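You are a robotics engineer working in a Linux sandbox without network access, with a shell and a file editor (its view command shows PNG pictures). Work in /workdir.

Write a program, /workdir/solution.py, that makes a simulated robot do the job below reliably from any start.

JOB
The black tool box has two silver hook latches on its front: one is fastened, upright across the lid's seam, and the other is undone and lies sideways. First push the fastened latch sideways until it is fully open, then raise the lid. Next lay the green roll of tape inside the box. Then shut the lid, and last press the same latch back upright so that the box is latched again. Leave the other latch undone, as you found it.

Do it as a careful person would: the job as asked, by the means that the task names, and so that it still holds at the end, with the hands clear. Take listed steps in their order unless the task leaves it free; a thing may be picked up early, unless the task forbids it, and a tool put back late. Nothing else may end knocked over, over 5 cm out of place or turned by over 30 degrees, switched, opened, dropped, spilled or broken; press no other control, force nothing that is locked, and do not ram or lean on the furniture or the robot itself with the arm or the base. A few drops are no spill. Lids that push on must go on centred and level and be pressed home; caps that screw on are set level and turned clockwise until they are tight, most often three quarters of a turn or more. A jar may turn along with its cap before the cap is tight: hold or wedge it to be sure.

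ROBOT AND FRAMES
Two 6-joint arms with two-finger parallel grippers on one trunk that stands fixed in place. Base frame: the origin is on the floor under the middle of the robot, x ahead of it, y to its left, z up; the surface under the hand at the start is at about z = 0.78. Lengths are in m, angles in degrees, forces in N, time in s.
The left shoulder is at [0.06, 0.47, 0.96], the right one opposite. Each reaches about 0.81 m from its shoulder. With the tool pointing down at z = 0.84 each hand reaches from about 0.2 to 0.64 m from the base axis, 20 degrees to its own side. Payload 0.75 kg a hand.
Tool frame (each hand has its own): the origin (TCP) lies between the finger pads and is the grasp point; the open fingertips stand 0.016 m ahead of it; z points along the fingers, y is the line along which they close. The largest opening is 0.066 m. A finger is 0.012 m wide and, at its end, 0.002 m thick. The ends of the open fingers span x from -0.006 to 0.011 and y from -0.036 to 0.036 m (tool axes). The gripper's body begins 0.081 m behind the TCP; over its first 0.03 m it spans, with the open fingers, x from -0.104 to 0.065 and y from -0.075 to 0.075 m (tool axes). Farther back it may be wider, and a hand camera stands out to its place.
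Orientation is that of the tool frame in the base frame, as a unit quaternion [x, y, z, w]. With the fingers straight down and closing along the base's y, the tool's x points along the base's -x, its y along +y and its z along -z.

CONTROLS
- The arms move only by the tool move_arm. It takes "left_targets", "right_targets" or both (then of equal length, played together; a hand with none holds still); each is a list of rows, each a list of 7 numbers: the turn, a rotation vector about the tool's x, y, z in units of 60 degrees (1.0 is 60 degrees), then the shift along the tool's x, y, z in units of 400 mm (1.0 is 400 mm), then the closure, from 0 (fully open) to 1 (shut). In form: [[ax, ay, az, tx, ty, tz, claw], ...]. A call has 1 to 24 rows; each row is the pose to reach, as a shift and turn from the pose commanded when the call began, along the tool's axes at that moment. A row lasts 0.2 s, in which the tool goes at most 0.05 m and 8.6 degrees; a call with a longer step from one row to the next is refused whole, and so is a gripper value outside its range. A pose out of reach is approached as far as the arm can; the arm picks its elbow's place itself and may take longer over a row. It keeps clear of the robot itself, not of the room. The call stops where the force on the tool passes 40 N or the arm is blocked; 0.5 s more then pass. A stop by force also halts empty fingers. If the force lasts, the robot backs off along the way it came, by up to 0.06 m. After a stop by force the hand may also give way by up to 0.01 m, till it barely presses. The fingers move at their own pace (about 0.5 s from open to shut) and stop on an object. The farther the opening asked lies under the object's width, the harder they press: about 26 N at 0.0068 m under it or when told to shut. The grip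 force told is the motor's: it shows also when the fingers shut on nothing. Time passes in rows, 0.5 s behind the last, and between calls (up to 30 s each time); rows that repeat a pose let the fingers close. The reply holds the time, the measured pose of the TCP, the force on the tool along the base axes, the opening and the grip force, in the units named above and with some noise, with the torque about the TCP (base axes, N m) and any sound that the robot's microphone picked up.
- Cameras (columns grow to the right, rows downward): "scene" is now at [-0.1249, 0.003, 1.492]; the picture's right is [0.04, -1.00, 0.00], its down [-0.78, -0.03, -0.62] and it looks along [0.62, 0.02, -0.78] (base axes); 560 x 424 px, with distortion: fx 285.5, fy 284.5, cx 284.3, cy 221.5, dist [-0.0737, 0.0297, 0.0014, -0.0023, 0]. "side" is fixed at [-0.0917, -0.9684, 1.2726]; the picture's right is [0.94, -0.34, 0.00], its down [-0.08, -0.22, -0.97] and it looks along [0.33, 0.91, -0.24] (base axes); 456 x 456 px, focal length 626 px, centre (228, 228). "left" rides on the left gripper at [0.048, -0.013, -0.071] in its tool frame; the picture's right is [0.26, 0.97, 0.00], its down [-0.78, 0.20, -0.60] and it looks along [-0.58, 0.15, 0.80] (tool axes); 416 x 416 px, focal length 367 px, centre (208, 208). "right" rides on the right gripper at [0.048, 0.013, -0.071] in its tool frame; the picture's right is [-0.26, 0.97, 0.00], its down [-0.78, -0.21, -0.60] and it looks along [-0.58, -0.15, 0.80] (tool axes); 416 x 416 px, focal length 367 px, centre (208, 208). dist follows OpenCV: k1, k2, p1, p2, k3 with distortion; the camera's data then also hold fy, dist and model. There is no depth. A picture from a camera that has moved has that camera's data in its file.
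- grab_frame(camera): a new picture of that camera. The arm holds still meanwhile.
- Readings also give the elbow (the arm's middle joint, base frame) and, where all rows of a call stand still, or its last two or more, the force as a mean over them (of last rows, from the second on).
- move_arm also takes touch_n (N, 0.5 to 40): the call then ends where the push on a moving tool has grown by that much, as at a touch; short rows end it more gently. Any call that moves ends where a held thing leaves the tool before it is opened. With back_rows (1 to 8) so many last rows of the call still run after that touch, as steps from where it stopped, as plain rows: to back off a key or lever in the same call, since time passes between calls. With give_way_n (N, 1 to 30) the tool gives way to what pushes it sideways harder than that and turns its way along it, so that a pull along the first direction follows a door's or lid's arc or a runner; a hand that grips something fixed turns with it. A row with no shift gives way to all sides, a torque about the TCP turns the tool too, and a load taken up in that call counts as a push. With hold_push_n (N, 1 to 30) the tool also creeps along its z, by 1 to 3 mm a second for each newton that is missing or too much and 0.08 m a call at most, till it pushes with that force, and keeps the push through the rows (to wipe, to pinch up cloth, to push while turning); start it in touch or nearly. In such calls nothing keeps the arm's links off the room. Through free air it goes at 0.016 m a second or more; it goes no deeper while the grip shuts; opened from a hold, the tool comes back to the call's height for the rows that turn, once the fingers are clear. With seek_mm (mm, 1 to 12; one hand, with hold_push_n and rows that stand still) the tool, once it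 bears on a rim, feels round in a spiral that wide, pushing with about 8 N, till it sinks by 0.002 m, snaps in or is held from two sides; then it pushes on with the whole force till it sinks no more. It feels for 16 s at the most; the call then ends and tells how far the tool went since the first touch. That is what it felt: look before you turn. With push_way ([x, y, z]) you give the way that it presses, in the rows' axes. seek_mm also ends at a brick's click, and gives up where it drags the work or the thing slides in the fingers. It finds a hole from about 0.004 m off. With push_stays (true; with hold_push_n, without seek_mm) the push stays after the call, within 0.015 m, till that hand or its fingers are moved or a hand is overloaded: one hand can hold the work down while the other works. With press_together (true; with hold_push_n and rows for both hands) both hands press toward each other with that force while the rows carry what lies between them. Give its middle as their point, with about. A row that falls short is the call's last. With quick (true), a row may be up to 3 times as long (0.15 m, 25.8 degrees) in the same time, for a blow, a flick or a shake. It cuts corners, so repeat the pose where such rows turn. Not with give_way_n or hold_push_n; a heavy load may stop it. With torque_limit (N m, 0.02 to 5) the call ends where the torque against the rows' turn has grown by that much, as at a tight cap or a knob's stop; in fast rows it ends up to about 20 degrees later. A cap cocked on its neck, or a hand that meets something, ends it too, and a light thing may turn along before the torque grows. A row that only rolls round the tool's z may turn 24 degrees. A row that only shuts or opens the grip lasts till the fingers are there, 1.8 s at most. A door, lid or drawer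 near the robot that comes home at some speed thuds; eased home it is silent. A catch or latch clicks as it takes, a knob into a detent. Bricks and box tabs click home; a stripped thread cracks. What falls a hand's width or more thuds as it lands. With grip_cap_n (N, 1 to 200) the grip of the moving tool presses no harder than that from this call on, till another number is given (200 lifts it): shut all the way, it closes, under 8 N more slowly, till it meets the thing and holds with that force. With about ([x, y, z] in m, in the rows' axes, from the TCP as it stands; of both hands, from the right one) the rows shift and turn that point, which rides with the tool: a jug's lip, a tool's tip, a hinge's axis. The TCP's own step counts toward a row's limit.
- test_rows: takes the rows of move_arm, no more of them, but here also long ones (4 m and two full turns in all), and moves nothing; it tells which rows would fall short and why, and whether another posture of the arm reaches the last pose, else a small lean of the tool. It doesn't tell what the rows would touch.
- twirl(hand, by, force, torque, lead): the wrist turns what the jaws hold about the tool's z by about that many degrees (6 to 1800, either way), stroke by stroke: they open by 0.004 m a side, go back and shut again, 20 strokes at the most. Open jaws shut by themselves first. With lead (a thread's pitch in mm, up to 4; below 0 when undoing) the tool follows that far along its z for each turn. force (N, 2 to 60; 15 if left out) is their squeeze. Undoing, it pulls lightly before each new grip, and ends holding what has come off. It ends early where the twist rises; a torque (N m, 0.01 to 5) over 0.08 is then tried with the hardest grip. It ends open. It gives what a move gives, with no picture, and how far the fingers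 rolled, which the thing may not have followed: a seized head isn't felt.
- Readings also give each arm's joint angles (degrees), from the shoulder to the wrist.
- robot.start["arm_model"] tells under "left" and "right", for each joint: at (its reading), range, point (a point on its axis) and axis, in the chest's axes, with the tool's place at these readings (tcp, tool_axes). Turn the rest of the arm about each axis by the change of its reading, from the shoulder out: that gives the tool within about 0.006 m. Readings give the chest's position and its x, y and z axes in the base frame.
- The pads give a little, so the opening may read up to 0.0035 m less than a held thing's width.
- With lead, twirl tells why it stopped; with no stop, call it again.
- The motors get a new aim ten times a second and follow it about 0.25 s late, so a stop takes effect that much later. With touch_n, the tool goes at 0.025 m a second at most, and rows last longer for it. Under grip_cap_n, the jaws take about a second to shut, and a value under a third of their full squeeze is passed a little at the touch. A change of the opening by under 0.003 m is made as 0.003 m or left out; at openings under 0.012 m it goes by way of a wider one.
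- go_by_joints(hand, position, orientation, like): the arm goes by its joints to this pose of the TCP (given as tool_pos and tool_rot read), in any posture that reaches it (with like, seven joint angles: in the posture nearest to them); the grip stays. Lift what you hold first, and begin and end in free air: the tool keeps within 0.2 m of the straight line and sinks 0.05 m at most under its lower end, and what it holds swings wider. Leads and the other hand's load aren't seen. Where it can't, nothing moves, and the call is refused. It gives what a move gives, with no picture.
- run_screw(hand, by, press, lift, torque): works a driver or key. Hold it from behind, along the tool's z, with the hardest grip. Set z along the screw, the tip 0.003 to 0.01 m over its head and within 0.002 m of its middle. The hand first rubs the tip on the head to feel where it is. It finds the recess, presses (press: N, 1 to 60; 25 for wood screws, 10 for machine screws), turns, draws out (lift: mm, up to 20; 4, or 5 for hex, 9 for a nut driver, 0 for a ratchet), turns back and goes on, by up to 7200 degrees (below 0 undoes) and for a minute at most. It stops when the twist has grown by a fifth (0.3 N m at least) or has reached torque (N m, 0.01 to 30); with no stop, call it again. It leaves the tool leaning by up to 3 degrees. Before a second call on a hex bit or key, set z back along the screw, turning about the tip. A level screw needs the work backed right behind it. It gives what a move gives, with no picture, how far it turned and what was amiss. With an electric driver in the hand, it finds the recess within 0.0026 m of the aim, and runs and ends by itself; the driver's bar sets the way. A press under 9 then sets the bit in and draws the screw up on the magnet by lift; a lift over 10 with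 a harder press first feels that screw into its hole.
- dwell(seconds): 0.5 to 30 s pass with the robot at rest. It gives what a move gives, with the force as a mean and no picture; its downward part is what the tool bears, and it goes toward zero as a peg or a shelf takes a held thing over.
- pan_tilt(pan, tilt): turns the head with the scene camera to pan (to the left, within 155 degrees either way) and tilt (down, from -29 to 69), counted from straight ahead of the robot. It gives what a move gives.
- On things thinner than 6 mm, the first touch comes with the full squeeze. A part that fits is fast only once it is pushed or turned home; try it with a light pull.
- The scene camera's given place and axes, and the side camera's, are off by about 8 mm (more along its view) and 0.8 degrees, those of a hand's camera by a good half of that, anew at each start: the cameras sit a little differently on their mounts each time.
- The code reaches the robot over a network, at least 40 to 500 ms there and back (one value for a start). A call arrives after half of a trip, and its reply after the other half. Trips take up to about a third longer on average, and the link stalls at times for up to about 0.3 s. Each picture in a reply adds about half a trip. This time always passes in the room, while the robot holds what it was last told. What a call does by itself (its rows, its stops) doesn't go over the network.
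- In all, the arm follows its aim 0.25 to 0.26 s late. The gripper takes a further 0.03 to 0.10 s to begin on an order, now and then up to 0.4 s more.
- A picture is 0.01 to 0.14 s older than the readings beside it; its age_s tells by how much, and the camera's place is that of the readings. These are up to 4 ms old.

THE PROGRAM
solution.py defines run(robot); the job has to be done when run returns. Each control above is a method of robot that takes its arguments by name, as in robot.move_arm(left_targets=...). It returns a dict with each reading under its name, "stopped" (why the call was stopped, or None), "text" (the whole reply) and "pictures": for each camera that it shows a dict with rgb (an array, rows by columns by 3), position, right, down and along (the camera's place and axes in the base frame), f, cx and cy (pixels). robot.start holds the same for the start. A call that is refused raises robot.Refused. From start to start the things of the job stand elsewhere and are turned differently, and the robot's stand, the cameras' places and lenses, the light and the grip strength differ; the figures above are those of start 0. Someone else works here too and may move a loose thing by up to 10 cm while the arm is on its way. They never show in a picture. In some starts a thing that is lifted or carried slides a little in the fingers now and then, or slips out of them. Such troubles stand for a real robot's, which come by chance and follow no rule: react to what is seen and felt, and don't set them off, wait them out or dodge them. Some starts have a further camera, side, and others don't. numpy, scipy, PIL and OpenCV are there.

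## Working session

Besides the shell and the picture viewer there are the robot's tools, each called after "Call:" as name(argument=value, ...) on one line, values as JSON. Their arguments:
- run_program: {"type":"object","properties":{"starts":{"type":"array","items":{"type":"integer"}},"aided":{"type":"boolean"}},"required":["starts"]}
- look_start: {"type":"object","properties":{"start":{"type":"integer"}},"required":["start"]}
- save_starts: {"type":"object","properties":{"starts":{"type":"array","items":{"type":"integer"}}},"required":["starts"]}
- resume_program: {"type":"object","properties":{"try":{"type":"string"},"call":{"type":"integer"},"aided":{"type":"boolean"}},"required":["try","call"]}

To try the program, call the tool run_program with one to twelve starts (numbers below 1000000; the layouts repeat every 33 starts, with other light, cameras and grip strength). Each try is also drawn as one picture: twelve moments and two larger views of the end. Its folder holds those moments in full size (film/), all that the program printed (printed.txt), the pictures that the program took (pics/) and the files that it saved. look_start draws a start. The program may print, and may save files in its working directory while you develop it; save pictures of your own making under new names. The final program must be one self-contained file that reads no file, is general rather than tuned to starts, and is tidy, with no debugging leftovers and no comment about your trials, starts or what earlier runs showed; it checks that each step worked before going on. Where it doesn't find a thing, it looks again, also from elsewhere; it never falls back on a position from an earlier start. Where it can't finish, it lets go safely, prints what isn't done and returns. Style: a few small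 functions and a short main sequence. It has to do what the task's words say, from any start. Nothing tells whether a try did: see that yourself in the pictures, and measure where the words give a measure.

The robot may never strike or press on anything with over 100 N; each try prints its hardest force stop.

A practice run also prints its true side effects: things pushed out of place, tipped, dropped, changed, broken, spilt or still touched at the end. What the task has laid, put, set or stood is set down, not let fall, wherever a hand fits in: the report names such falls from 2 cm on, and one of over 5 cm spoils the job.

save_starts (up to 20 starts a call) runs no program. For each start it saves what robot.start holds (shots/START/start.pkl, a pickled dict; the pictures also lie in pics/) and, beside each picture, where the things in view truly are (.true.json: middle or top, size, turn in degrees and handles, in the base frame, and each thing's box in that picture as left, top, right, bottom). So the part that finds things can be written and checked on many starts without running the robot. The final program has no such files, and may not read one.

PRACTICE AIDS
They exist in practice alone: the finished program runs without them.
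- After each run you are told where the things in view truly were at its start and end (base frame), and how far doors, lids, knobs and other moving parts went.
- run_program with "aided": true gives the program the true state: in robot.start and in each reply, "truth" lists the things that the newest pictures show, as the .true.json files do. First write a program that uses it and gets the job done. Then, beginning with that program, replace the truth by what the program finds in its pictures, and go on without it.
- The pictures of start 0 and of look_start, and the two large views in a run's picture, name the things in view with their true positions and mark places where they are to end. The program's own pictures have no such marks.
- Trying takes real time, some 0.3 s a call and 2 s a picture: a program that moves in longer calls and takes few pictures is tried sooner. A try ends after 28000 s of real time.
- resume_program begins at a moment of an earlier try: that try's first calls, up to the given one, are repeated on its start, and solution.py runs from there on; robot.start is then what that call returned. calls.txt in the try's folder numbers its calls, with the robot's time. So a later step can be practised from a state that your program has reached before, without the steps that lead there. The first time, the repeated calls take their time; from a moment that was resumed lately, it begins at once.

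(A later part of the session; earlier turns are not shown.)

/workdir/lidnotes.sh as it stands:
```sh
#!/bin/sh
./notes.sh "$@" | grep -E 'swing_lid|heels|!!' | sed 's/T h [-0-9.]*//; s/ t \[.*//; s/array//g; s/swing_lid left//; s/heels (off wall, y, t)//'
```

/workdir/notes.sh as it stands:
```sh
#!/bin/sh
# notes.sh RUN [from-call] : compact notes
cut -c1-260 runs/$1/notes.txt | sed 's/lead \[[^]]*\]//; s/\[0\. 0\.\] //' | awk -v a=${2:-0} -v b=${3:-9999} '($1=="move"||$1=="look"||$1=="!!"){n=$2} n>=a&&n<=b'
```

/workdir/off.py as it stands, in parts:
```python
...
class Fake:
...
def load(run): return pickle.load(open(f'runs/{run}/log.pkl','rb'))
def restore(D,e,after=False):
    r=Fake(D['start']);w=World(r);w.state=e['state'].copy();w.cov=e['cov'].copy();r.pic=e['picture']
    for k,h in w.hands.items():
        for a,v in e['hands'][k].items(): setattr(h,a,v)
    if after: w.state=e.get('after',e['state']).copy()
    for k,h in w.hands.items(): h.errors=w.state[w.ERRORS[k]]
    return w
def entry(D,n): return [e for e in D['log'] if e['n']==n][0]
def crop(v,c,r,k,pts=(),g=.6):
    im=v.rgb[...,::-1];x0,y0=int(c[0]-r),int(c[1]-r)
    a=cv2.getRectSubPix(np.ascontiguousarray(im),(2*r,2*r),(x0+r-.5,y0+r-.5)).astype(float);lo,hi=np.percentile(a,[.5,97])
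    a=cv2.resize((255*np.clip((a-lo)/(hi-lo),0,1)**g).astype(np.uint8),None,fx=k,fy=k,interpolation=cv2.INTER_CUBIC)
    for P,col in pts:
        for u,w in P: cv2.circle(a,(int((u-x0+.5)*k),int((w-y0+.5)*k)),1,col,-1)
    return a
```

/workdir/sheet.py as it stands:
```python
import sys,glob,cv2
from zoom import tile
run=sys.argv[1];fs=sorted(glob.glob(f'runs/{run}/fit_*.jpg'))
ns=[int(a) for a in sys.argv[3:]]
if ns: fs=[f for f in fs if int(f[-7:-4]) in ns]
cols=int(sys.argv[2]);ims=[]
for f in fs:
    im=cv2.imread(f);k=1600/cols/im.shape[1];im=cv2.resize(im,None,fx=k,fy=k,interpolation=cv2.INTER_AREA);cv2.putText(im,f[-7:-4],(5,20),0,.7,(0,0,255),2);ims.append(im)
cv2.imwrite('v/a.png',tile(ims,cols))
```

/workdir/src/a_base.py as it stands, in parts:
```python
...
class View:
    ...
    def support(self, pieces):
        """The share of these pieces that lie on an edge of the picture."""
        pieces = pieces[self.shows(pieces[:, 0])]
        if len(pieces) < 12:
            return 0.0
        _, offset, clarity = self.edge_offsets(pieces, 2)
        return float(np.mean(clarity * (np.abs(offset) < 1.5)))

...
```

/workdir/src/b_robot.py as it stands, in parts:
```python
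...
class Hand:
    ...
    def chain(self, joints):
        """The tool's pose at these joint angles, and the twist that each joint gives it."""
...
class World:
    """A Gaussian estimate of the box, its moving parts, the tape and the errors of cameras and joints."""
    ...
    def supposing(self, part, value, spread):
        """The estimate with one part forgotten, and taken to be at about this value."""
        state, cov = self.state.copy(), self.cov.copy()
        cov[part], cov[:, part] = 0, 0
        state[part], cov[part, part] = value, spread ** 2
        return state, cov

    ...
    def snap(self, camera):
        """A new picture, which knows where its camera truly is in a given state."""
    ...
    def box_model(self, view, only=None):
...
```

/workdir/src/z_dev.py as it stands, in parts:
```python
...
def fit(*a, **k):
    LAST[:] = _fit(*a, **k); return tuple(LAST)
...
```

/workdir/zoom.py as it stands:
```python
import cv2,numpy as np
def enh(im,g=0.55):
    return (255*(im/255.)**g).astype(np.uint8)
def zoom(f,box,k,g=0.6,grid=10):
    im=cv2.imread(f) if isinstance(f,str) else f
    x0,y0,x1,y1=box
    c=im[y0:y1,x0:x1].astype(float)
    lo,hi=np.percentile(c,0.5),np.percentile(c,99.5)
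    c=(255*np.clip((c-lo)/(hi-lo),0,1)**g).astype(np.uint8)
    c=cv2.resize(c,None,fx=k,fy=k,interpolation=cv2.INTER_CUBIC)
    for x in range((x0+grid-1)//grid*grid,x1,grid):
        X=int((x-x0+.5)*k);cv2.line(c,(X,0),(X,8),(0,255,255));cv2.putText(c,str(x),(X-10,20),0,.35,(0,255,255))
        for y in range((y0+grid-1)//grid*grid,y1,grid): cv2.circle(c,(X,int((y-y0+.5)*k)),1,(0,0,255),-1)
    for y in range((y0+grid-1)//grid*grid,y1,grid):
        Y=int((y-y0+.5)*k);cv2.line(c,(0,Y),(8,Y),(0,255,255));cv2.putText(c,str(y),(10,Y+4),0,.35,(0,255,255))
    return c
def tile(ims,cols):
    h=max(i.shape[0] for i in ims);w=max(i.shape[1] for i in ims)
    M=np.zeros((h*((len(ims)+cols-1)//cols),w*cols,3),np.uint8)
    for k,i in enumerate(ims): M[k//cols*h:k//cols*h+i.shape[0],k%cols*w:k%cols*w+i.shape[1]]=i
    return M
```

```bash
cd /workdir && ./lidnotes.sh 016_start3 40 84; echo; ./notes.sh 016_start10 | grep -E "swing_latch|  latch|face_latch|at_work left" | sed 's/ t \[.*//; s/swing_latch left//' | cut -c1-170
```

```text
move 40  err [ 3.3 -1.2 -0.6] F [1.7 7.9 7.7] w 66.1   l -0.0 b [0.334, 0.165] -99.0
move 41  err [-0.6  0.7  1. ] F [  3.8   2.  -11.8] w 66.1   l -0.0 b [0.334, 0.165] -99.0
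  look 42  match 0.83  shift [-3.9 -0.9  2.7] [-0.4] [332.2 160.7  -9.9] 2.8s  l -0.0 b [0.334, 0.165] -99.0
      [([ 63.8,  13.2, -15.9]), ([59.4, 14.7, 50. ])]
move 43  err [ 0.6 -2.6 -0.7] F [0.3 8.8 7.3] w 66.1   l -0.0 b [0.334, 0.165] -99.0
  look 44  match 0.80  shift [ 0.7  1.  -0.7] [-0.4] [331.9 160.3  -9.8] 2.4s  l -0.0 b [0.334, 0.165] -99.0
      [([ 31.4,   5.7, -22.6]), ([26.9,  5.9, 43.3])]
move 46  err [-0.9  0.5 -1.8] F [-1.3  7.3  1.6] w 30.0   l -0.0 b [0.334, 0.165] -99.0
move 47  err [-0.1 -0.5  1.1] F [0.1 8.6 6.8] w 29.7   l -0.0 b [0.334, 0.165] -99.0
move 48  err [-0.9  1.2  0.3] F [ -3.7  -1.8 -14.3] w 30.5   l 10.5 b [0.334, 0.165] -99.0
  look 49  match 0.63  shift [-2.8  2.3 -2.3] [9.8] [333.4 160.4 -10.1] 4.5s  l 10.5 b [0.334, 0.165] -99.0
      [([8.7, 3.4, 2.8]), ([ 8.3,  3.4, 33.3])]
move 50  err [-3.1  2.6 -1.3] F [ -2.9  -2.  -13. ] w 30.2   l 24.7 b [0.334, 0.165] -99.0
  look 51  match 0.84  shift [-0.3  0.3  1.9] [23.3] [334.2 159.5 -10.2] 2.5s  l 24.7 b [0.334, 0.165] -99.0
      [([8.7, 2.3, 3.3]), ([ 8.8,  2.2, 33.5])]
move 52  err [ 0.7 -0.9  0.6] F [-2.1 -3.2 -9.6] w 30.2   l 39.0 b [0.334, 0.165] -99.0
  look 53  match 0.75  shift [0.4 0.1 1.9] [37.4] [334.4 159.2 -10.2] 2.2s  l 39.0 b [0.334, 0.165] -99.0
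      [([ 5.5, -0.6,  3.6]), ([ 6.4, -0.6, 33.7])]
move 54  err [ 1.6 -0.8 -0.2] F [-8.7  8.8 -8.2] w 30.2   l 52.3 b [0.334, 0.165] -99.0
  look 55  match 0.73  shift [ 1.  -0.2  1.9] [50.7] [334.2 159.1 -10.2] 4.0s  l 52.3 b [0.334, 0.165] -99.0
      [([ 4.7, -0.9,  3.3]), ([ 5.5, -0.7, 33.5])]
move 56  err [1.3 1.1 1.2] F [-10.7   6.4  -8.8] w 30.0   l 65.3 b [0.334, 0.165] -99.0
  look 57  match 0.61 REJECTED shift [0. 0. 0.] [50.7] [334.2 159.1 -10.2] 5.3s  l 65.3 b [0.334, 0.165] -99.0
      [([-0.4,  1.1, 50.8]), ([-6.4,  1.1, 80.2])]
  look 58 swing_lid scene match 0.84  shift  [65.3] [333.7 159.4 -10.1] 0.5s  l 65.4 b [0.334, 0.165] -99.0
move 59  err [ 2.3  0.3 -0.6] F [-11.8   7.7  -7.8] w 30.2   l 83.9 b [0.334, 0.165] -99.0
  look 60  match 0.71  shift [-0.6 -3.5  0.1] [82.1] [333.8 160.4 -10.3] 5.6s  l 83.9 b [0.334, 0.165] -99.0
      [([  3.5,  -2.9, -17.3]), ([11.4, -2.6, 11.9])]
move 61  err [-1.  -0.1 -1.1] F [-14.1   8.7  -8.1] w 30.0   l 105.0 b [0.334, 0.165] -99.0
  look 62  match 0.43 REJECTED shift [0. 0. 0.] [82.1] [333.8 160.4 -10.3] 6.6s  l 105.0 b [0.334, 0.165] -99.0
      [([ 2. , -0.3, 29.3]), ([11.5, -0.4, 57.7])]
  look 63 swing_lid scene match 0.81  shift  [0.3] [333.5 161.  -10.3] 4.9s  l 105.0 b [0.334, 0.165] -99.0
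move 71  err [-1.8 -1.5 -1.2] F [-0.6 -1.1  6. ] w 66.1   l 105.0 b [0.334, 0.165] -99.0
move 72  err [ 2.7 -1.4 -2.2] F [2.3 7.5 8. ] w 66.1   l 105.0 b [0.334, 0.165] -99.0
move 73  err [-0.6  0.8  2.6] F [ -2.6  -8.3 -12.5] w 66.1   l 105.0 b [0.334, 0.165] -99.0
  look 74  match 0.70  shift [1.8 5.2 1.8] [0.1] [333.2 161.6 -10. ] 4.9s  l 105.0 b [0.334, 0.165] -99.0
      [([ 58. ,  20.3, -13.9]), ([54. , 20.7, 52.1])]
move 75  err [-0.4 -1.3  0.2] F [1.2 9.9 6.5] w 66.1   l 105.0 b [0.334, 0.165] -99.0
  look 76  match 0.65  shift [ 0.4  1.4 -0. ] [-0.] [333.2 161.4 -10. ] 7.7s  l 105.0 b [0.334, 0.165] -99.0
      [([ 33. ,   7.3, -19.8]), ([28.2,  7.4, 46.2])]
move 78  err [-0.1  0.5 -0.8] F [-0.8  7.9  7.1] w 30.0   l 105.0 b [0.334, 0.165] -99.0
move 79  err [0.2 0.1 0.4] F [ -1.6   1.2 -12.3] w 30.0   l 105.0 b [0.334, 0.165] -99.0
  look 80  match 0.55 REJECTED shift [0. 0. 0.] [-0.] [333.2 161.4 -10. ] 1.9s  l 105.0 b [0.334, 0.165] -99.0
      [([ 0.2,  0.1, 45.3]), ([-5.3,  0.1, 74.7])]
  look 81 swing_lid scene match 0.84  shift  [103.8] [332.9 161.1 -10.1] 3.4s  l 105.0 b [0.334, 0.165] -99.0

move 5 face_latch left err [-0.8 -6.8 -7.1] F [ 0.4 -2.   6.6] w 66.0  T h 0.0 l -0.0 b [0.44, 0.15] -90.0
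  look 6 face_latch left match 0.91  shift [-3.8 -0.8  1.7] [0.] [428.6 150.    0.6] 1.0s T h 0.0 l -0.0 b [0.44, 0.15] -90.0
     latch 0.2 0.0
move 7 at_work left err [ 0.4 -5.5 -8.1] F [ 0.1  2.4 -9. ] w 66.0  T h 0.0 l -0.0 b [0.44, 0.15] -90.0
move 8 at_work left err [-4.  -0.8 -2. ] F [ 0.8 -3.3 -8.4] w 66.0  T h 0.0 l -0.0 b [0.44, 0.15] -90.0
move 17 face_latch left err [ 4.8 -5.  -1.6] F [ 0.  -2.6  6.7] w 66.0  T h 0.0 l -0.0 b [0.44, 0.15] -90.0
  look 18 face_latch left match 0.93  shift [0.1 0.5 0.4] [0.1] [429.4 153.    0.4] 0.9s T h 0.0 l -0.0 b [0.44, 0.15] -90.0
     latch 0.4 0.0
move 19  err [-0.8  5.2  0.3] F [-0.6 -3.1  5.6] w 66.0  T h 0.0 l -0.0 b [0.44, 0.15] -90.0
move 20  err [-0.8 -1.1  0. ] F [-1.8 15.2  0.4] w 66.0  T h 0.0 l -0.0 b [0.44, 0.15] -90.0
  look 21  match 0.72  shift [-1.1 -0.2  0.6] [0.1] [430.5 153.2   0.3] 12.5s T h 0.0 l -0.0 b [0.44, 0.15] -90.0
     latch -2.2 0.0
move 22  err [0.7 1.  0.2] F [-4.9 14.8  2.6] w 66.0  T h 0.0 l -0.0 b [0.44, 0.15] -90.0
  look 23  match 0.90  shift [-0.7 -0.3 -0.7] [0.1] [431.3 152.8   0.2] 1.9s T h 0.0 l -0.0 b [0.44, 0.15] -90.0
     latch -0.2 0.0
move 24  err [1.1 3.5 1.8] F [-7.1 20.9  2.9] w 66.0  T h 23.6 l -0.0 b [0.44, 0.148] -90.0
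  look 25  match 0.92  shift [ 1.   1.7 -0.1] [0.1] [431.3 151.4   0.3] 2.9s T h 23.8 l -0.0 b [0.44, 0.148] -90.0
     latch 23.8 23.8
move 26  err [ 3.  -4.8  4.5] F [-2.1 12.7  5.3] w 66.0  T h 57.3 l -0.0 b [0.44, 0.148] -90.0
  look 27  match 0.93  shift [-0.3  0.5  0.1] [0.1] [431.7 150.9   0.2] 1.7s T h 57.4 l -0.0 b [0.44, 0.148] -90.0
     latch 56.6 57.4
move 28  err [-0.1  0.7  2.1] F [ 1.1 -3.3 12.3] w 66.0  T h 90.0 l -0.0 b [0.44, 0.148] -90.0
  look 29  match 0.87  shift [-0.4 -0.  -1.1] [0.1] [431.2 151.7   0.3] 1.9s T h 90.0 l -0.0 b [0.44, 0.148] -90.0
     latch 90.3 90.0
move 30  err [-4.1  0.  -7.3] F [-0.1  4.9 -6.4] w 66.0  T h 90.0 l -0.0 b [0.44, 0.148] -90.0
move 31  err [-1.9 -0.7 -6.5] F [  4.5 -18.3  -4.5] w 66.0  T h 90.0 l -0.0 b [0.44, 0.148] -90.0
  look 32  match 0.81  shift [-0.1  0.1  0.4] [0.1] [431.2 151.6   0.3] 2.6s T h 90.0 l -0.0 b [0.44, 0.148] -90.0
     latch 89.5 90.0
move 33 at_work left err [ 2.  -0.4 -6.6] F [ 0.3  0.4 -7.7] w 66.0  T h 90.0 l -0.0 b [0.44, 0.148] -90.0
move 34 at_work left err [-1.5  1.9  6.3] F [ 3.  -3.1 -2.3] w 66.0  T h 90.0 l -0.0 b [0.44, 0.148] -90.0
move 64 at_work left err [  3.7  -3.9 -20.9] F [12.9 -6.   1.7] w 29.9  T h 90.0 l 105.0 b [0.439, 0.148] -90.0
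move 65 at_work left err [-2.7  1.   4. ] F [ 7.3 -5.9  5.2] w 29.9  T h 90.0 l 105.0 b [0.439, 0.148] -90.0
move 130 at_work left err [-3.  -2.9  1.9] F [  0.2  -0.6 -10.7] w 29.9  T h 90.0 l -0.0 b [0.44, 0.148] -90.0
move 131 at_work left err [1.7 0.3 0.8] F [ -7.    4.  -10.7] w 29.9  T h 90.0 l -0.0 b [0.44, 0.148] -90.0
move 143 face_latch left err [ 0.2 -4.  -2. ] F [ 0.  -2.2  5.5] w 66.0  T h 90.0 l -0.0 b [0.439, 0.147] -90.0
  look 144 face_latch left match 0.91  shift [9.4 3.2 1.4] [0.2] [431.3 147.5   0.4] [422.3  88.4] 2.5s T h 90.0 l -0.0 b [0.439, 0.147] -90.0
     latch 89.6 90.0
move 145  err [ 1.8  4.  -0.9] F [-0.2 15.2  3.8] w 66.0  T h 90.0 l -0.0 b [0.439, 0.147] -90.0
move 146  err [-1.1  0.1  0.8] F [ 0.  15.3  4.4] w 66.0  T h 90.0 l -0.0 b [0.439, 0.147] -90.0
  look 147  match 0.86  shift [-1.3 -1.4 -0.3] [0.2] [431.5 148.1   0.5] [422.3  88.4] 0.6s T h 90.0 l -0.0 b [0.439, 0.147] -90.0
     latch 90.2 90.0
move 148  err [-0.1  0.  -0.3] F [-2.3 11.6  4.5] w 66.0  T h 90.0 l -0.0 b [0.439, 0.147] -90.0
  look 149  match 0.82  shift [-2.8  0.  -1.3] [0.2] [432.5 148.1   0.4] [422.3  88.4] 0.7s T h 90.0 l -0.0 b [0.439, 0.147] -90.0
     latch 90.8 90.0
move 150  err [ -6.7   1.1 -12.4] F [  3.3 -22.3 -14.1] w 66.0  T h 76.7 l -0.0 b [0.439, 0.147] -90.0
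  look 151  match 0.91  shift [2.2 0.2 0.6] [0.2] [431.8 148.    0.3] [422.3  88.5] 1.7s T h 76.7 l -0.0 b [0.439, 0.147] -90.0
     latch 76.7 76.7
move 152  err [-4.8 -1.2 -4.9] F [ -3.3 -20.3 -15.1] w 66.0  T h 53.0 l -0.0 b [0.44, 0.147] -90.0
  look 153  match 0.83  shift [-2.1  0.3  0.8] [0.2] [432.9 147.3   0.3] [422.3  88.4] 0.6s T h 52.7 l -0.0 b [0.44, 0.147] -90.0
     latch 52.0 52.7
move 154  err [-5.9 -3.1 -1.1] F [ -6.2 -20.9 -14.3] w 66.0  T h 22.6 l -0.0 b [0.44, 0.147] -90.0
  look 155  match 0.83  shift [-0.4  0.5 -0. ] [0.2] [433.3 146.9   0.4] [422.3  88.4] 1.0s T h 22.3 l -0.0 b [0.44, 0.147] -90.0
     latch 22.4 22.3
move 156  err [ 6.4 -0.8 13.7] F [ -5.2 -15.2  -4.8] w 65.8  T h 5.1 l -0.0 b [0.44, 0.147] -90.0
  look 157  match 0.78  shift [-0.2  0.4  0.2] [0.2] [434.4 146.1   0.2] [422.3  88.4] 3.1s T h 5.1 l -0.0 b [0.44, 0.147] -90.0
     latch 5.4 5.1
move 158  err [ 4.6  0.9 10. ] F [-5.   8.1  9. ] w 65.8  T h 5.2 l -0.0 b [0.44, 0.147] -90.0
  look 159  match 0.80  shift [ 1.4 -0.1  0.4] [0.2] [433.8 146.4   0.3] [422.3  88.4] 0.7s T h 5.2 l -0.0 b [0.44, 0.147] -90.0
     latch 5.5 5.2
move 160  err [ 6.   0.5 10.2] F [-2.3  4.4 14.3] w 66.0  T h 5.6 l -0.0 b [0.44, 0.147] -90.0
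  look 161  match 0.81  shift [0.1 0.4 0.1] [0.2] [433.9 146.1   0.3] [422.3  88.4] 0.7s T h 5.6 l -0.0 b [0.44, 0.147] -90.0
     latch 5.5 5.6
move 162  err [ 6.2  0.5 10.4] F [ 2.4  3.4 21. ] w 66.0  T h 6.3 l -0.0 b [0.44, 0.147] -90.0
  look 163  match 0.79  shift [-0.2 -0.1  0.1] [0.2] [434.  146.1   0.3] [422.3  88.4] 0.6s T h 6.4 l -0.0 b [0.44, 0.147] -90.0
     latch 6.5 6.4
move 164  err [ -7.8   4.5 -27.4] F [-0.2 -1.6  4.4] w 66.0  T h 11.8 l -0.0 b [0.44, 0.147] -90.0
  look 165  match 0.82  shift [ 0.2  0.2 -1. ] [0.2] [433.5 146.4   0.6] [422.3  88.4] 0.8s T h 11.8 l -0.0 b [0.44, 0.147] -90.0
     latch 12.1 11.8
move 166  err [-0.9 -2.6  1. ] F [-2.  15.8  2.1] w 66.0  T h 11.8 l -0.0 b [0.44, 0.147] -90.0
move 167  err [ 2.4  1.  -3.7] F [  2.7 -16.6  -6.1] w 66.0  T h 11.8 l -0.0 b [0.44, 0.147] -90.0
  look 168  match 0.89  shift [-0.8 -0.3 -0.3] [0.2] [433.4 146.6   0.8] [422.3  88.4] 0.6s T h 11.8 l -0.0 b [0.44, 0.147] -90.0
     latch 12.2 11.8
move 169 at_work left err [-3.5 -3.6 -3.6] F [ 0.7 -0.5 -7.2] w 66.0  T h 11.8 l -0.0 b [0.44, 0.147] -90.0
move 170 at_work left err [-5.8  2.7  5.6] F [ 1.7 -2.1 -9. ] w 66.0  T h 11.8 l -0.0 b [0.44, 0.147] -90.0
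move 182 face_latch left err [ 2.1 -6.9 -9.4] F [ 1.2 -2.2  6.7] w 66.0  T h 11.8 l -0.0 b [0.44, 0.147] -90.0
  look 183 face_latch left match 0.83  shift [-0.7 -1.6  1.2] [0.] [433.  146.8   0.4] [422.4  88.4] 0.6s T h 11.8 l -0.0 b [0.44, 0.147] -90.0
     latch 12.7 11.8
move 184  err [ 1.   4.7 -2.1] F [-0.3 15.6  1.4] w 66.0  T h 11.8 l -0.0 b [0.44, 0.147] -90.0
move 185  err [1.1 0.6 1.3] F [-0.7 14.9  2.4] w 66.0  T h 11.8 l -0.0 b [0.44, 0.147] -90.0
move 186  err [-1.6  0.8 -2. ] F [  0.8 -16.6  -4. ] w 66.0  T h 11.8 l -0.0 b [0.44, 0.147] -90.0
move 187  err [ 1.5  0.5 -0.8] F [  1.  -18.4  -5.3] w 66.0  T h 11.8 l -0.0 b [0.44, 0.147] -90.0
  look 188  match 0.89  shift [-1.2  1.2 -0.1] [0.] [433.1 146.2   0.6] [422.4  88.4] 0.6s T h 11.8 l -0.0 b [0.44, 0.147] -90.0
     latch 12.1 11.8
move 189  err [-1.2  1.9  0.5] F [-4.3 14.1  3. ] w 66.0  T h 11.8 l -0.0 b [0.44, 0.147] -90.0
move 190  err [-0.  -0.3  1. ] F [-3.4 15.4  1.3] w 66.0  T h 11.8 l -0.0 b [0.44, 0.147] -90.0
  look 191  match 0.91  shift [0.2 0.1 0.1] [0.] [433.4 145.9   0.5] [422.4  88.4] 0.6s T h 11.8 l -0.0 b [0.44, 0.147] -90.0
     latch 11.7 11.8
move 192  err [-2.5 -2.5 -7.6] F [  3.9 -24.   -9.3] w 66.0  T h -0.0 l -0.0 b [0.44, 0.147] -90.0
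  look 193  match 0.92  shift [ 1.3 -1.3 -0.1] [0.] [432.1 147.5   0.6] [422.4  88.4] 0.6s T h -0.0 l -0.0 b [0.44, 0.148] -90.0
     latch 0.4 -0.0
move 194  err [0.8 3.4 7.1] F [-2.  14.7  1.7] w 66.0  T h 0.0 l -0.0 b [0.44, 0.148] -90.0
move 195  err [ 1.1  0.2 -1. ] F [0.9 0.2 3.7] w 66.0  T h 0.0 l -0.0 b [0.44, 0.148] -90.0
  look 196  match 0.89  shift [-0.2 -0.5  0.2] [0.] [432.1 147.9   0.5] [422.4  88.4] 0.6s T h 0.0 l -0.0 b [0.44, 0.148] -90.0
     latch 0.4 0.0
move 197 at_work left err [ -1.6  -3.7 -14.1] F [ 1.2 -1.  -8.3] w 66.0  T h 0.0 l -0.0 b [0.44, 0.148] -90.0
move 198 at_work left err [-5.   1.   4.7] F [ 1.8 -1.4 -7.7] w 66.0  T h 0.0 l -0.0 b [0.44, 0.148] -90.0
```

```bash
cd /workdir && ./notes.sh 016_start19 140 | grep -E "swing_latch|  latch|face_latch|at_work left" | sed 's/ t \[.*//; s/swing_latch left//' | cut -c1-170; python3 sheet.py 016_start3 4 49 51 53 55 57 60 62 74 76 78 80
```

```text
move 140 at_work left err [1.6 0.8 1.7] F [ -9.5   3.  -12. ] w 29.9  T h 90.0 l -0.0 b [0.345, 0.061] -98.0
move 152 face_latch left err [-5.9 -0.9 -0.8] F [ 0.  -4.1  7.3] w 66.0  T h 90.0 l -0.0 b [0.346, 0.062] -98.0
  look 153 face_latch left match 0.85  shift [7.3 1.4 1.2] [0.1] [346.3  55.1  -8.7] [330.5   2.9] 1.4s T h 90.0 l -0.0 b [0.346, 0.062] -98.0
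     latch 90.0 90.0
move 154  err [ 3.9  1.2 -0.9] F [ 2.1 16.6  4.5] w 66.0  T h 90.0 l -0.0 b [0.346, 0.062] -98.0
move 155  err [ 0.   0.4 -0.1] F [ 1.1  2.6 -4.1] w 66.0  T h 90.0 l -0.0 b [0.346, 0.062] -98.0
  look 156  match 0.86  shift [-2.3 -2.9  1.9] [0.1] [346.8  56.2  -8.7] [330.4   3.1] 1.5s T h 90.0 l -0.0 b [0.346, 0.062] -98.0
     latch 90.7 90.0
move 157  err [ 0.4 -0.8  0.6] F [-0.3 19.7  4.2] w 66.0  T h 90.0 l -0.0 b [0.346, 0.062] -98.0
  look 158  match 0.78  shift [-1.1 -0.  -0.6] [0.1] [347.   56.   -8.6] [330.4   3.1] 0.7s T h 90.0 l -0.0 b [0.346, 0.062] -98.0
     latch 90.4 90.0
move 159  err [ -2.5   1.7 -13. ] F [ -0.4 -25.3 -11.8] w 66.0  T h 72.0 l -0.0 b [0.346, 0.062] -98.0
  look 160  match 0.91  shift [0.1 0.1 0.4] [0.1] [347.1  55.8  -8.7] [330.4   3.1] 1.0s T h 72.0 l -0.0 b [0.346, 0.062] -98.0
     latch 72.0 72.0
move 161  err [-3.  -0.5  2. ] F [ -2.5 -24.7 -10.3] w 66.0  T h 35.2 l -0.0 b [0.346, 0.062] -98.0
  look 162  match 0.79  shift [-0.2 -0.2  0.3] [0.1] [347.2  55.9  -8.6] [330.4   3.1] 0.7s T h 35.2 l -0.0 b [0.346, 0.062] -98.0
     latch 35.8 35.2
move 163  err [ 0.7 -1.3  4. ] F [ -2.8 -24.6  -5.8] w 66.0  T h 2.0 l -0.0 b [0.346, 0.062] -98.0
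  look 164  match 0.93  shift [1.2 0.7 0.1] [0.1] [347.   55.7  -8.6] [330.4   3.1] 0.6s T h 2.0 l -0.0 b [0.346, 0.062] -98.0
     latch 2.2 2.0
move 165  err [2.7 1.2 8.3] F [ 1.3 20.2  1.1] w 66.0  T h 1.8 l -0.0 b [0.346, 0.062] -98.0
move 166  err [ 0.5  0.5 -0.9] F [1.4 1.5 3.3] w 66.0  T h 1.8 l -0.0 b [0.346, 0.062] -98.0
  look 167  match 0.87  shift [-0.9 -0.   0.1] [0.1] [347.   55.7  -8.5] [330.4   3.1] 0.6s T h 1.8 l -0.0 b [0.346, 0.062] -98.0
     latch 2.1 1.8
move 168 at_work left err [-8.3 -2.1 -7.5] F [ 1.4  2.9 -9.2] w 66.0  T h 1.8 l -0.0 b [0.346, 0.062] -98.0
move 169 at_work left err [-0.5 -1.1  3.2] F [ -7.9   3.1 -11.9] w 66.0  T h 1.8 l -0.0 b [0.346, 0.062] -98.0
```

View /workdir/v/a.png

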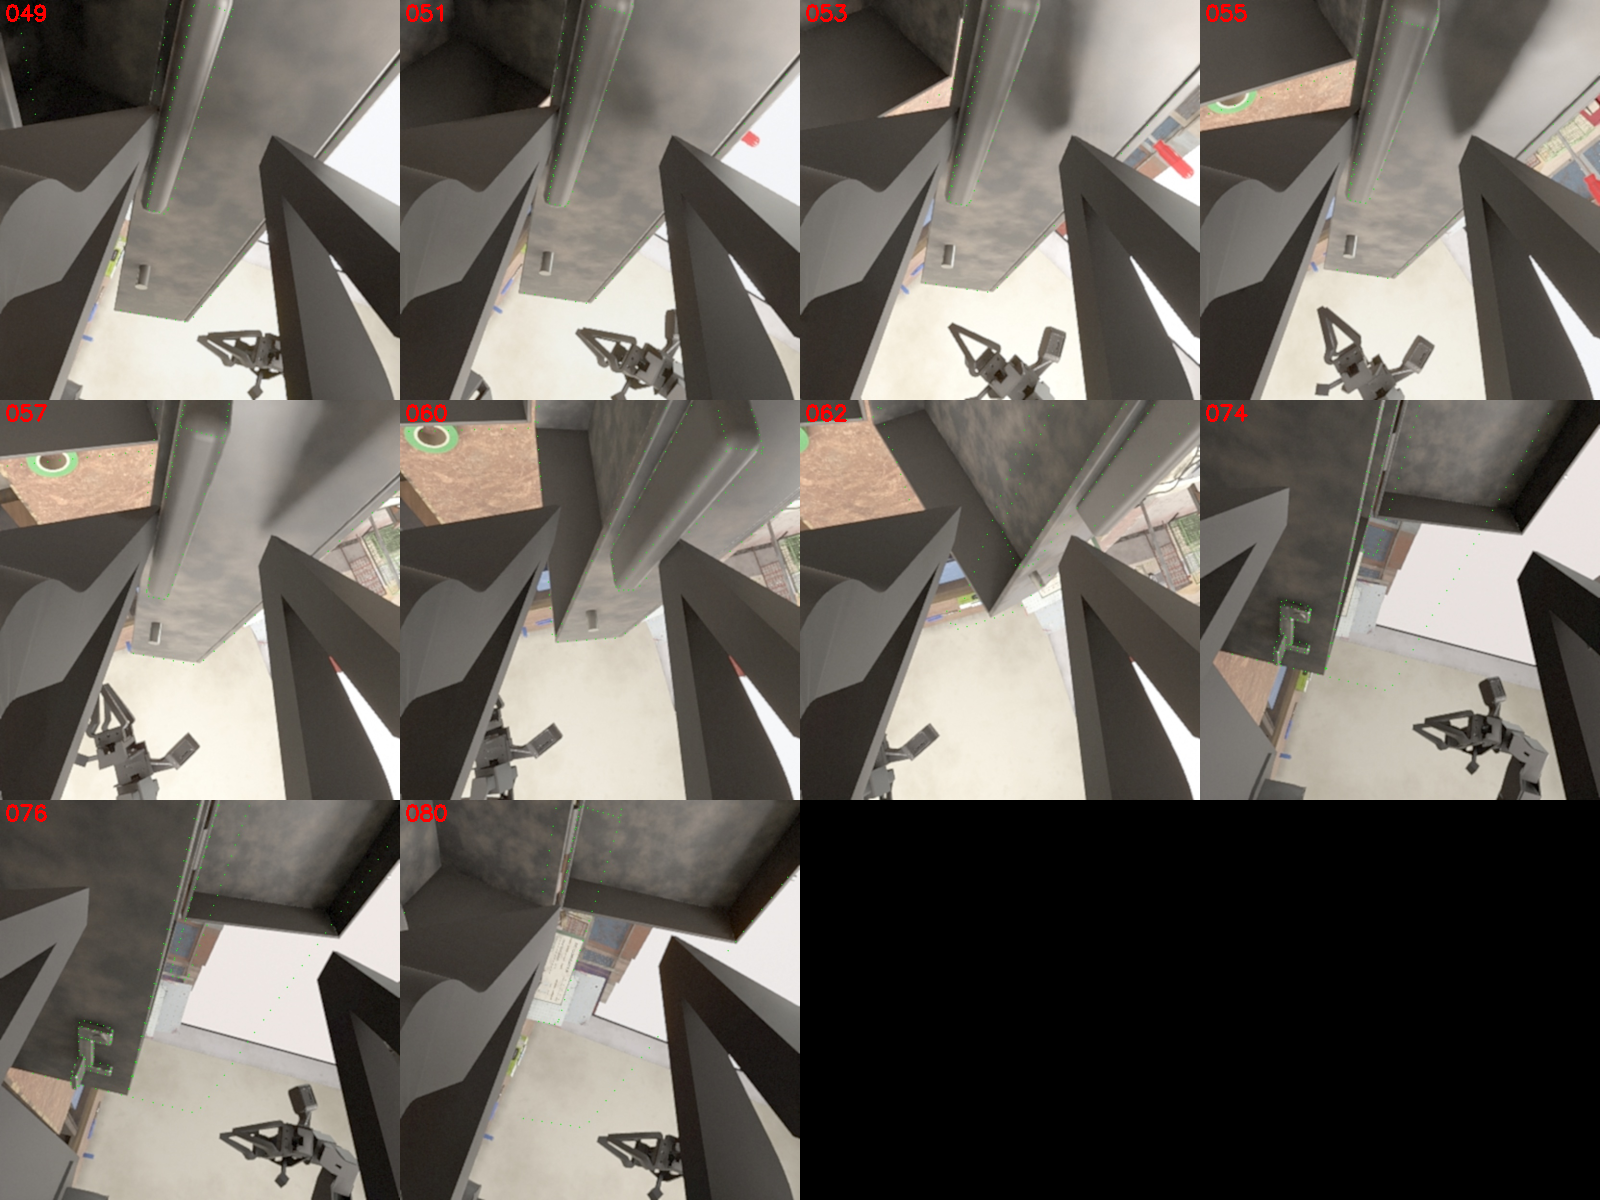

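```bash
cd /workdir && cat off.py; for r in runs/015_* runs/016_*; do echo $r $(./notes.sh ${r#runs/} | grep -A9 -E "latch (89|9[0-9])\.[0-9] (89|90)" | grep -E "^move.*swing_latch.* T h [1-8][0-9]\.[0-9] " | head -3 | sed 's/.*err //; s/ F .* T h/ h/; s/ l .*//'); done
```

```text
import pickle,sys,time,glob
exec(''.join(open(f'src/{n}.py').read() for n in ('a_base','b_robot','c_task')))
from zoom import tile
np.set_printoptions(precision=1,suppress=True,linewidth=190)
class Fake:
    def __init__(s,start): s.start=start
    def grab_frame(s,camera): return {'pictures':{camera:s.pic}}
def load(run): return pickle.load(open(f'runs/{run}/log.pkl','rb'))
def restore(D,e,after=False):
    r=Fake(D['start']);w=World(r);w.state=e['state'].copy();w.cov=e['cov'].copy();r.pic=e['picture']
    for k,h in w.hands.items():
        for a,v in e['hands'][k].items(): setattr(h,a,v)
    if after: w.state=e.get('after',e['state']).copy()
    for k,h in w.hands.items(): h.errors=w.state[w.ERRORS[k]]
    return w
def entry(D,n): return [e for e in D['log'] if e['n']==n][0]
def crop(v,c,r,k,pts=(),g=.6):
    im=v.rgb[...,::-1];x0,y0=int(c[0]-r),int(c[1]-r)
    a=cv2.getRectSubPix(np.ascontiguousarray(im),(2*r,2*r),(x0+r-.5,y0+r-.5)).astype(float);lo,hi=np.percentile(a,[.5,97])
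    a=cv2.resize((255*np.clip((a-lo)/(hi-lo),0,1)**g).astype(np.uint8),None,fx=k,fy=k,interpolation=cv2.INTER_CUBIC)
    for P,col in pts:
        for u,w in P: cv2.circle(a,(int((u-x0+.5)*k),int((w-y0+.5)*k)),1,col,-1)
    return a
runs/015_start12 [-2.3 1. -6. ] h 62.0 [-0.9 -0.7 2.6] h 26.0
runs/015_start13
runs/015_start18 [ 4.3 2.6 -2.9] h 89.2 [-0.7 -0.5 -2.2] h 89.2 [ 1.2 0.4 -1.9] h 89.2
runs/015_start25
runs/015_start29 [ -2.5 2.2 -10.9] h 60.7 [-0.4 0.3 3.5] h 21.4
runs/015_start3 [-3.2 1.1 -6.4] h 64.7 [-0.8 -1.8 3.7] h 28.9
runs/016_start10 [ -6.7 1.1 -12.4] h 76.7 [-4.8 -1.2 -4.9] h 53.0 [-5.9 -3.1 -1.1] h 22.6
runs/016_start13 [-3.7 -0.9 -6. ] h 65.8 [-0.4 -0.7 1.7] h 29.7
runs/016_start17 [-1.6 0.1 -6.7] h 60.2 [-0.9 -1.8 4.2] h 24.5
runs/016_start19 [ -2.5 1.7 -13. ] h 72.0 [-3. -0.5 2. ] h 35.2
runs/016_start21 [-2.3 0.4 -6.9] h 58.2 [ 0. -1.5 0.7] h 23.8
runs/016_start22 [-2.8 0.8 -6.4] h 61.3 [-1.8 -0.3 -2. ] h 26.6
runs/016_start25 [-1.5 0. 3.9] h 89.9 [-1. -1. -0.7] h 89.9 [-2.4 1.1 -7.6] h 62.5
runs/016_start29 [-4. 1. -7.5] h 62.8 [-3.2 -1.1 0.1] h 27.1
runs/016_start3 [-4. 1. -6.5] h 65.8 [-1.3 0.5 -0.5] h 29.5
runs/016_start32 [-1.4 0.1 -5.9] h 60.7 [-1.2 -0.8 4. ] h 24.0
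runs/016_start5 [-5.9 2.3 -6.5] h 63.6 [-1.2 -2. 3.7] h 27.9
runs/016_start8 [-2.3 0.6 -7.2] h 64.2 [-1.2 -0.6 4.9] h 26.3
```

```bash
cd /workdir && cat > kfit.py <<'E'
from off import *
rows=[];ys=[];LE=[]
for r in sorted(glob.glob('runs/01[56]_*')):
    D=load(r[5:]);w=World(Fake(D['start']))
    A=[];Y=[]
    for m in D['moves']:
        h=w.hands[m['side']];f,J=h.chain(m['q'])
        if abs(np.degrees(m['q'][4]))<15 and 0: continue
        if np.linalg.cond(J*np.array([1,1,1,.2,.2,.2])[:,None])>40: continue
        M=inv(J.T)[:3]
        A.append(np.c_[M*m['lead'],M]);Y.append(m['F'])
        LE.append(np.degrees(m['lead']))
    A=np.concatenate(A);Y=np.concatenate(Y)
    k=np.linalg.lstsq(A,Y,rcond=None)[0]
    print(r,k[:6],k[6:].round(1),'rms %.1f'%np.std(Y-A@k),len(Y)//3)
E
python3 kfit.py
```

```text
runs/015_start12 [ -47.3  -90.1 -191.6   12.9   99.9   14.5] [-0.1  0.7  0.8  0.1  0.9  0.3] rms 4.8 107
runs/015_start13 [ -8.  -81.8 -78.2  56.5 106.   -4.7] [ 1.3  0.9  2.  -1.9  1.3 -1.4] rms 6.3 132
runs/015_start18 [ -11.2 -105.9  -59.1   48.7   98.4  -22.4] [-0.7  0.6  0.2  0.9  0.7  1. ] rms 7.2 111
runs/015_start25 [ -91.5 -138.2 -124.5   30.   146.1   51.4] [-0.5  0.3  0.3  0.6  0.4  0.9] rms 5.8 102
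runs/015_start29 [ -95.8 -111.  -152.    36.3   99.7   29.5] [ 0.4  0.2  0.6 -0.   0.3 -0.1] rms 4.6 135
runs/015_start3 [ -34.  -124.2 -181.8   12.1   56.8    8.4] [ 0.5  0.4  0.2 -0.2  0.5 -0.4] rms 4.1 120
runs/016_start10 [ -71.8 -117.6  -87.9   36.8  131.4   12.6] [ 0.3  0.1  0.5 -0.3  0.5 -0.1] rms 5.9 116
runs/016_start13 [ -33.9 -143.1 -101.2   -0.9  116.8    5. ] [ 0.7  0.2  1.  -0.2  0.7 -0.6] rms 5.5 89
runs/016_start17 [  -8.6 -123.3 -191.7   28.2   68.7   -5.2] [-0.6 -0.1  0.1  0.9  0.3  0.8] rms 4.2 93
runs/016_start19 [ -42.  -121.1 -158.5   -6.3  147.2   31.2] [ 0.4  0.4  0.7 -1.   0.7 -0.5] rms 5.7 96
runs/016_start21 [ -44.8 -117.6 -155.1   38.4   91.4  -15.4] [ 0.  -0.5 -0.2  0.4 -0.1  0.3] rms 5.0 95
runs/016_start22 [ -51.1 -136.4 -140.     2.5  176.8    4. ] [ 0.3 -0.8  0.4  0.1  0.4 -0.2] rms 4.7 90
runs/016_start25 [ -15.6 -125.2 -102.    59.8  102.2  -20. ] [-0.6 -0.5 -0.   0.7 -0.2  1. ] rms 6.5 98
runs/016_start29 [ -35.3 -134.8 -205.9   29.8   71.7   19.5] [ 0.  -0.3 -0.  -0.   0.2  0.2] rms 4.1 91
runs/016_start3 [  -7.  -113.2 -192.3   -7.    34.     3.4] [-0.  -0.1 -0.3  0.1  0.4  0.1] rms 3.9 98
runs/016_start32 [ -36.8 -129.3 -186.5   63.6   67.1    4.8] [-0.3 -1.   0.1  0.2  0.3  0.5] rms 4.1 93
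runs/016_start5 [ -27.3 -119.6 -153.3   34.1   69.9    5.6] [-0.9 -0.2 -0.3  1.1  0.1  1.3] rms 5.1 98
runs/016_start8 [ -35.6 -121.1 -150.9   15.4  157.6  -10.1] [ 0.9 -0.   1.1 -0.7  0.5 -1. ] rms 5.5 88
```

```bash
cd /workdir && cat > lidtest.py <<'E'
from off import *
from multiprocessing import Pool
import os
def job(a):
    r,n=a;D=load(r);e=entry(D,n);w=restore(D,e);v=w.snap('scene');T=e['truth']['tool box lid']['now']
    out=[]
    for lid in (0,105):
        m=w.box_model(v);match,st,cov=fit(v,m,[w.supposing(w.LID,lid,2.5)],[*w.BOX,w.LID]+v.errors,0.77)
        P=w.box_model(v,[w.LID])(st,0)(st)
        out.append((match,v.support(P),len(P),st[3]))
    return r,n,e['where'],T,out
if __name__=='__main__':
    jobs=[]
    for r in sorted(glob.glob('runs/01[56]_*')):
        D=load(r[5:]);L=[e for e in D['log'] if e['camera']=='scene' and 'match' in e]
        seen=set()
        for e in L:
            k=(e['where'],round(e['truth']['tool box lid']['now']),e['truth']['right tool box hook']['now'])
            if k not in seen: jobs.append((r[5:],e['n']))
            seen.add(k)
    with Pool(os.cpu_count()) as p:
        for r,n,wh,T,out in p.map(job,jobs): print(r,n,wh,'true',T,' | '.join('%.2f lid %.2f n %d ang %.1f'%o for o in out))
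E
nproc; OMP_NUM_THREADS=1 OPENBLAS_NUM_THREADS=1 timeout 560 python3 lidtest.py
```

```text
2
015_start12 4 survey true -0.0 0.95 lid 0.95 n 78 ang -1.3 | 0.63 lid 0.67 n 53 ang 104.7
015_start12 46 survey true -0.0 0.95 lid 0.95 n 78 ang -0.7 | 0.66 lid 0.63 n 53 ang 104.9
015_start12 71 survey true 105.0 0.72 lid 0.68 n 76 ang 2.1 | 0.85 lid 0.89 n 54 ang 103.4
015_start13 5 survey true -0.0 0.88 lid 0.89 n 73 ang -0.1 | 0.61 lid 0.61 n 58 ang 104.4
015_start13 46 survey true -0.0 0.89 lid 0.88 n 73 ang -0.3 | 0.62 lid 0.55 n 60 ang 106.1
015_start13 114 survey true 105.0 0.58 lid 0.58 n 86 ang 2.9 | 0.87 lid 0.85 n 61 ang 104.4
015_start13 218 survey true 67.3 0.64 lid 0.69 n 86 ang 1.2 | 0.82 lid 0.72 n 60 ang 106.0
015_start18 4 survey true -0.0 0.95 lid 0.92 n 72 ang -1.3 | 0.62 lid 0.58 n 54 ang 105.2
015_start18 42 survey true -0.0 0.92 lid 0.94 n 72 ang -1.3 | 0.67 lid 0.61 n 52 ang 105.3
015_start18 72 survey true 105.0 0.68 lid 0.70 n 80 ang 1.7 | 0.88 lid 0.80 n 54 ang 105.2
015_start25 4 survey true -0.0 0.91 lid 0.90 n 72 ang -0.1 | 0.66 lid 0.65 n 56 ang 103.4
015_start25 41 survey true -0.0 0.91 lid 0.90 n 72 ang 0.0 | 0.67 lid 0.67 n 53 ang 104.5
015_start25 66 survey true 105.0 0.59 lid 0.65 n 84 ang 0.9 | 0.84 lid 0.74 n 57 ang 105.5
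015_start29 4 survey true -0.0 0.95 lid 0.96 n 77 ang -1.1 | 0.66 lid 0.70 n 56 ang 105.1
015_start29 47 survey true -0.0 0.95 lid 0.96 n 77 ang -0.6 | 0.68 lid 0.76 n 53 ang 104.4
015_start29 151 survey true 105.0 0.64 lid 0.64 n 79 ang 1.4 | 0.88 lid 0.87 n 54 ang 104.5
015_start3 4 survey true -0.0 0.98 lid 0.99 n 78 ang -0.5 | 0.67 lid 0.61 n 61 ang 104.7
015_start3 42 survey true -0.0 0.95 lid 0.97 n 80 ang -0.1 | 0.72 lid 0.59 n 60 ang 104.8
015_start3 114 survey true 105.0 0.78 lid 0.69 n 79 ang 0.3 | 0.84 lid 0.84 n 61 ang 104.2
016_start10 4 survey true -0.0 0.95 lid 0.94 n 67 ang 0.1 | 0.58 lid 0.70 n 56 ang 104.4
016_start10 39 survey true -0.0 0.93 lid 0.93 n 67 ang 0.1 | 0.67 lid 0.54 n 52 ang 104.9
016_start10 68 survey true 105.0 0.78 lid 0.70 n 67 ang 0.2 | 0.94 lid 0.94 n 52 ang 104.7
016_start10 175 survey true -0.0 0.95 lid 0.96 n 67 ang -0.0 | 0.66 lid 0.52 n 52 ang 104.9
016_start13 5 survey true -0.0 0.78 lid 0.80 n 75 ang -0.1 | 0.63 lid 0.61 n 58 ang 104.4
016_start13 39 survey true -0.0 0.87 lid 0.87 n 73 ang -0.3 | 0.61 lid 0.50 n 58 ang 104.8
016_start13 61 swing_lid true 105.0 0.73 lid 0.65 n 74 ang 2.2 | 0.84 lid 0.82 n 60 ang 104.7
016_start13 68 survey true 105.0 0.56 lid 0.62 n 85 ang 2.0 | 0.87 lid 0.83 n 60 ang 104.8
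016_start17 4 survey true -0.0 0.96 lid 0.96 n 83 ang -0.7 | 0.60 lid 0.61 n 56 ang 104.7
016_start17 40 survey true -0.0 0.94 lid 0.94 n 83 ang -0.5 | 0.61 lid 0.55 n 56 ang 105.1
016_start17 63 swing_lid true 105.0 0.68 lid 0.56 n 84 ang 2.3 | 0.82 lid 0.81 n 57 ang 104.5
016_start17 70 survey true 105.0 0.65 lid 0.65 n 89 ang 0.6 | 0.89 lid 0.92 n 57 ang 104.2
016_start19 4 survey true -0.0 0.94 lid 0.93 n 74 ang -0.8 | 0.75 lid 0.73 n 56 ang 105.0
016_start19 42 survey true -0.0 0.93 lid 0.93 n 73 ang -0.9 | 0.66 lid 0.61 n 54 ang 104.4
016_start19 64 swing_lid true 105.0 0.66 lid 0.53 n 64 ang -3.8 | 0.92 lid 0.87 n 55 ang 104.6
016_start19 71 survey true 105.0 0.74 lid 0.72 n 85 ang 0.6 | 0.93 lid 0.88 n 55 ang 105.0
016_start19 126 swing_lid true 81.9 0.72 lid 0.59 n 72 ang 2.7 | 0.77 lid 0.54 n 55 ang 104.9
016_start21 4 survey true -0.0 0.94 lid 0.95 n 83 ang -1.1 | 0.58 lid 0.62 n 58 ang 105.8
016_start21 40 survey true -0.0 0.93 lid 0.95 n 84 ang -0.8 | 0.59 lid 0.45 n 57 ang 104.7
016_start21 64 swing_lid true 105.0 0.68 lid 0.51 n 83 ang 1.2 | 0.79 lid 0.81 n 57 ang 104.1
016_start21 71 survey true 105.0 0.69 lid 0.64 n 89 ang 0.8 | 0.89 lid 0.91 n 57 ang 104.2
016_start22 4 survey true -0.0 0.95 lid 0.95 n 79 ang -0.4 | 0.64 lid 0.71 n 53 ang 104.8
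016_start22 40 survey true -0.0 0.96 lid 0.96 n 79 ang -0.3 | 0.66 lid 0.66 n 53 ang 104.9
016_start22 63 swing_lid true 105.0 0.77 lid 0.69 n 76 ang 2.2 | 0.90 lid 0.88 n 56 ang 104.8
016_start22 70 survey true 105.0 0.80 lid 0.74 n 77 ang 2.2 | 0.87 lid 0.81 n 55 ang 104.9
016_start25 4 survey true -0.0 0.89 lid 0.88 n 72 ang -0.2 | 0.63 lid 0.70 n 56 ang 104.2
016_start25 42 survey true -0.0 0.88 lid 0.89 n 72 ang -0.0 | 0.66 lid 0.65 n 54 ang 104.6
016_start25 64 swing_lid true 105.0 0.72 lid 0.61 n 72 ang 1.2 | 0.81 lid 0.67 n 57 ang 105.4
016_start25 71 survey true 105.0 0.71 lid 0.75 n 84 ang -0.3 | 0.84 lid 0.74 n 57 ang 105.5
016_start29 4 survey true -0.0 0.96 lid 0.96 n 77 ang -1.3 | 0.71 lid 0.72 n 55 ang 105.0
016_start29 42 survey true -0.0 0.96 lid 0.97 n 77 ang -0.6 | 0.73 lid 0.76 n 53 ang 104.6
016_start29 65 swing_lid true 105.0 0.72 lid 0.65 n 77 ang -0.3 | 0.79 lid 0.73 n 54 ang 104.4
016_start29 72 survey true 105.0 0.67 lid 0.65 n 80 ang -1.1 | 0.87 lid 0.87 n 54 ang 104.5
016_start3 4 survey true -0.0 0.98 lid 1.00 n 78 ang -0.5 | 0.68 lid 0.62 n 60 ang 104.5
016_start3 38 survey true -0.0 0.97 lid 0.99 n 80 ang -0.3 | 0.71 lid 0.62 n 60 ang 104.8
016_start3 58 swing_lid true 65.4 0.81 lid 0.76 n 78 ang -0.3 | 0.81 lid 0.70 n 62 ang 104.1
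016_start3 63 swing_lid true 105.0 0.79 lid 0.71 n 80 ang 0.3 | 0.89 lid 0.90 n 62 ang 104.4
016_start3 68 survey true 105.0 0.79 lid 0.72 n 78 ang 0.3 | 0.88 lid 0.84 n 62 ang 104.3
016_start32 4 survey true -0.0 0.94 lid 0.97 n 76 ang -0.7 | 0.64 lid 0.68 n 56 ang 105.8
016_start32 41 survey true -0.0 0.92 lid 0.95 n 76 ang -0.5 | 0.69 lid 0.68 n 53 ang 104.4
016_start32 63 swing_lid true 105.0 0.66 lid 0.57 n 70 ang -4.8 | 0.81 lid 0.82 n 56 ang 104.5
016_start32 70 survey true 105.0 0.67 lid 0.74 n 86 ang 1.5 | 0.90 lid 0.87 n 56 ang 104.2
016_start32 125 swing_lid true 22.8 0.64 lid 0.59 n 77 ang -1.8 | 0.58 lid 0.56 n 56 ang 105.1
016_start5 4 survey true -0.0 0.96 lid 0.99 n 80 ang -1.1 | 0.64 lid 0.68 n 55 ang 104.8
016_start5 42 survey true -0.0 0.94 lid 0.97 n 79 ang -0.7 | 0.60 lid 0.58 n 60 ang 104.7
016_start5 65 swing_lid true 105.0 0.66 lid 0.57 n 70 ang -4.3 | 0.79 lid 0.66 n 56 ang 104.6
016_start5 72 survey true 105.0 0.71 lid 0.68 n 86 ang -0.4 | 0.89 lid 0.83 n 56 ang 105.1
016_start8 4 survey true -0.0 0.92 lid 0.90 n 73 ang -0.0 | 0.64 lid 0.65 n 52 ang 105.0
016_start8 39 survey true -0.0 0.93 lid 0.92 n 74 ang 0.2 | 0.58 lid 0.49 n 53 ang 104.5
016_start8 62 swing_lid true 105.0 0.69 lid 0.56 n 72 ang 1.8 | 0.85 lid 0.78 n 55 ang 105.0
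016_start8 69 survey true 105.0 0.68 lid 0.64 n 86 ang 1.4 | 0.85 lid 0.78 n 55 ang 105.0
```

```bash
cd /workdir && cat > t1.py <<'E'
from off import *
ims=[]
for r,n in (('016_start3',68),('016_start22',70),('016_start25',71),('016_start29',42),('016_start19',4),('016_start13',5)):
    D=load(r);e=entry(D,n);w=restore(D,e);v=w.snap('scene');pts=[]
    for lid,col in ((0,(0,255,0)),(105,(0,0,255))):
        m=w.box_model(v);match,st,cov=fit(v,m,[w.supposing(w.LID,lid,2.5)],[*w.BOX,w.LID]+v.errors,0.77)
        pts.append((w.box_model(v,[w.LID])(st,0)(st)[:,0],col))
    c=np.concatenate([p for p,_ in pts]).mean(0)
    ims.append(crop(v,c,130,2,pts))
cv2.imwrite('v/a.png',tile(ims,3))
E
python3 t1.py
```

```text
(no output)
```

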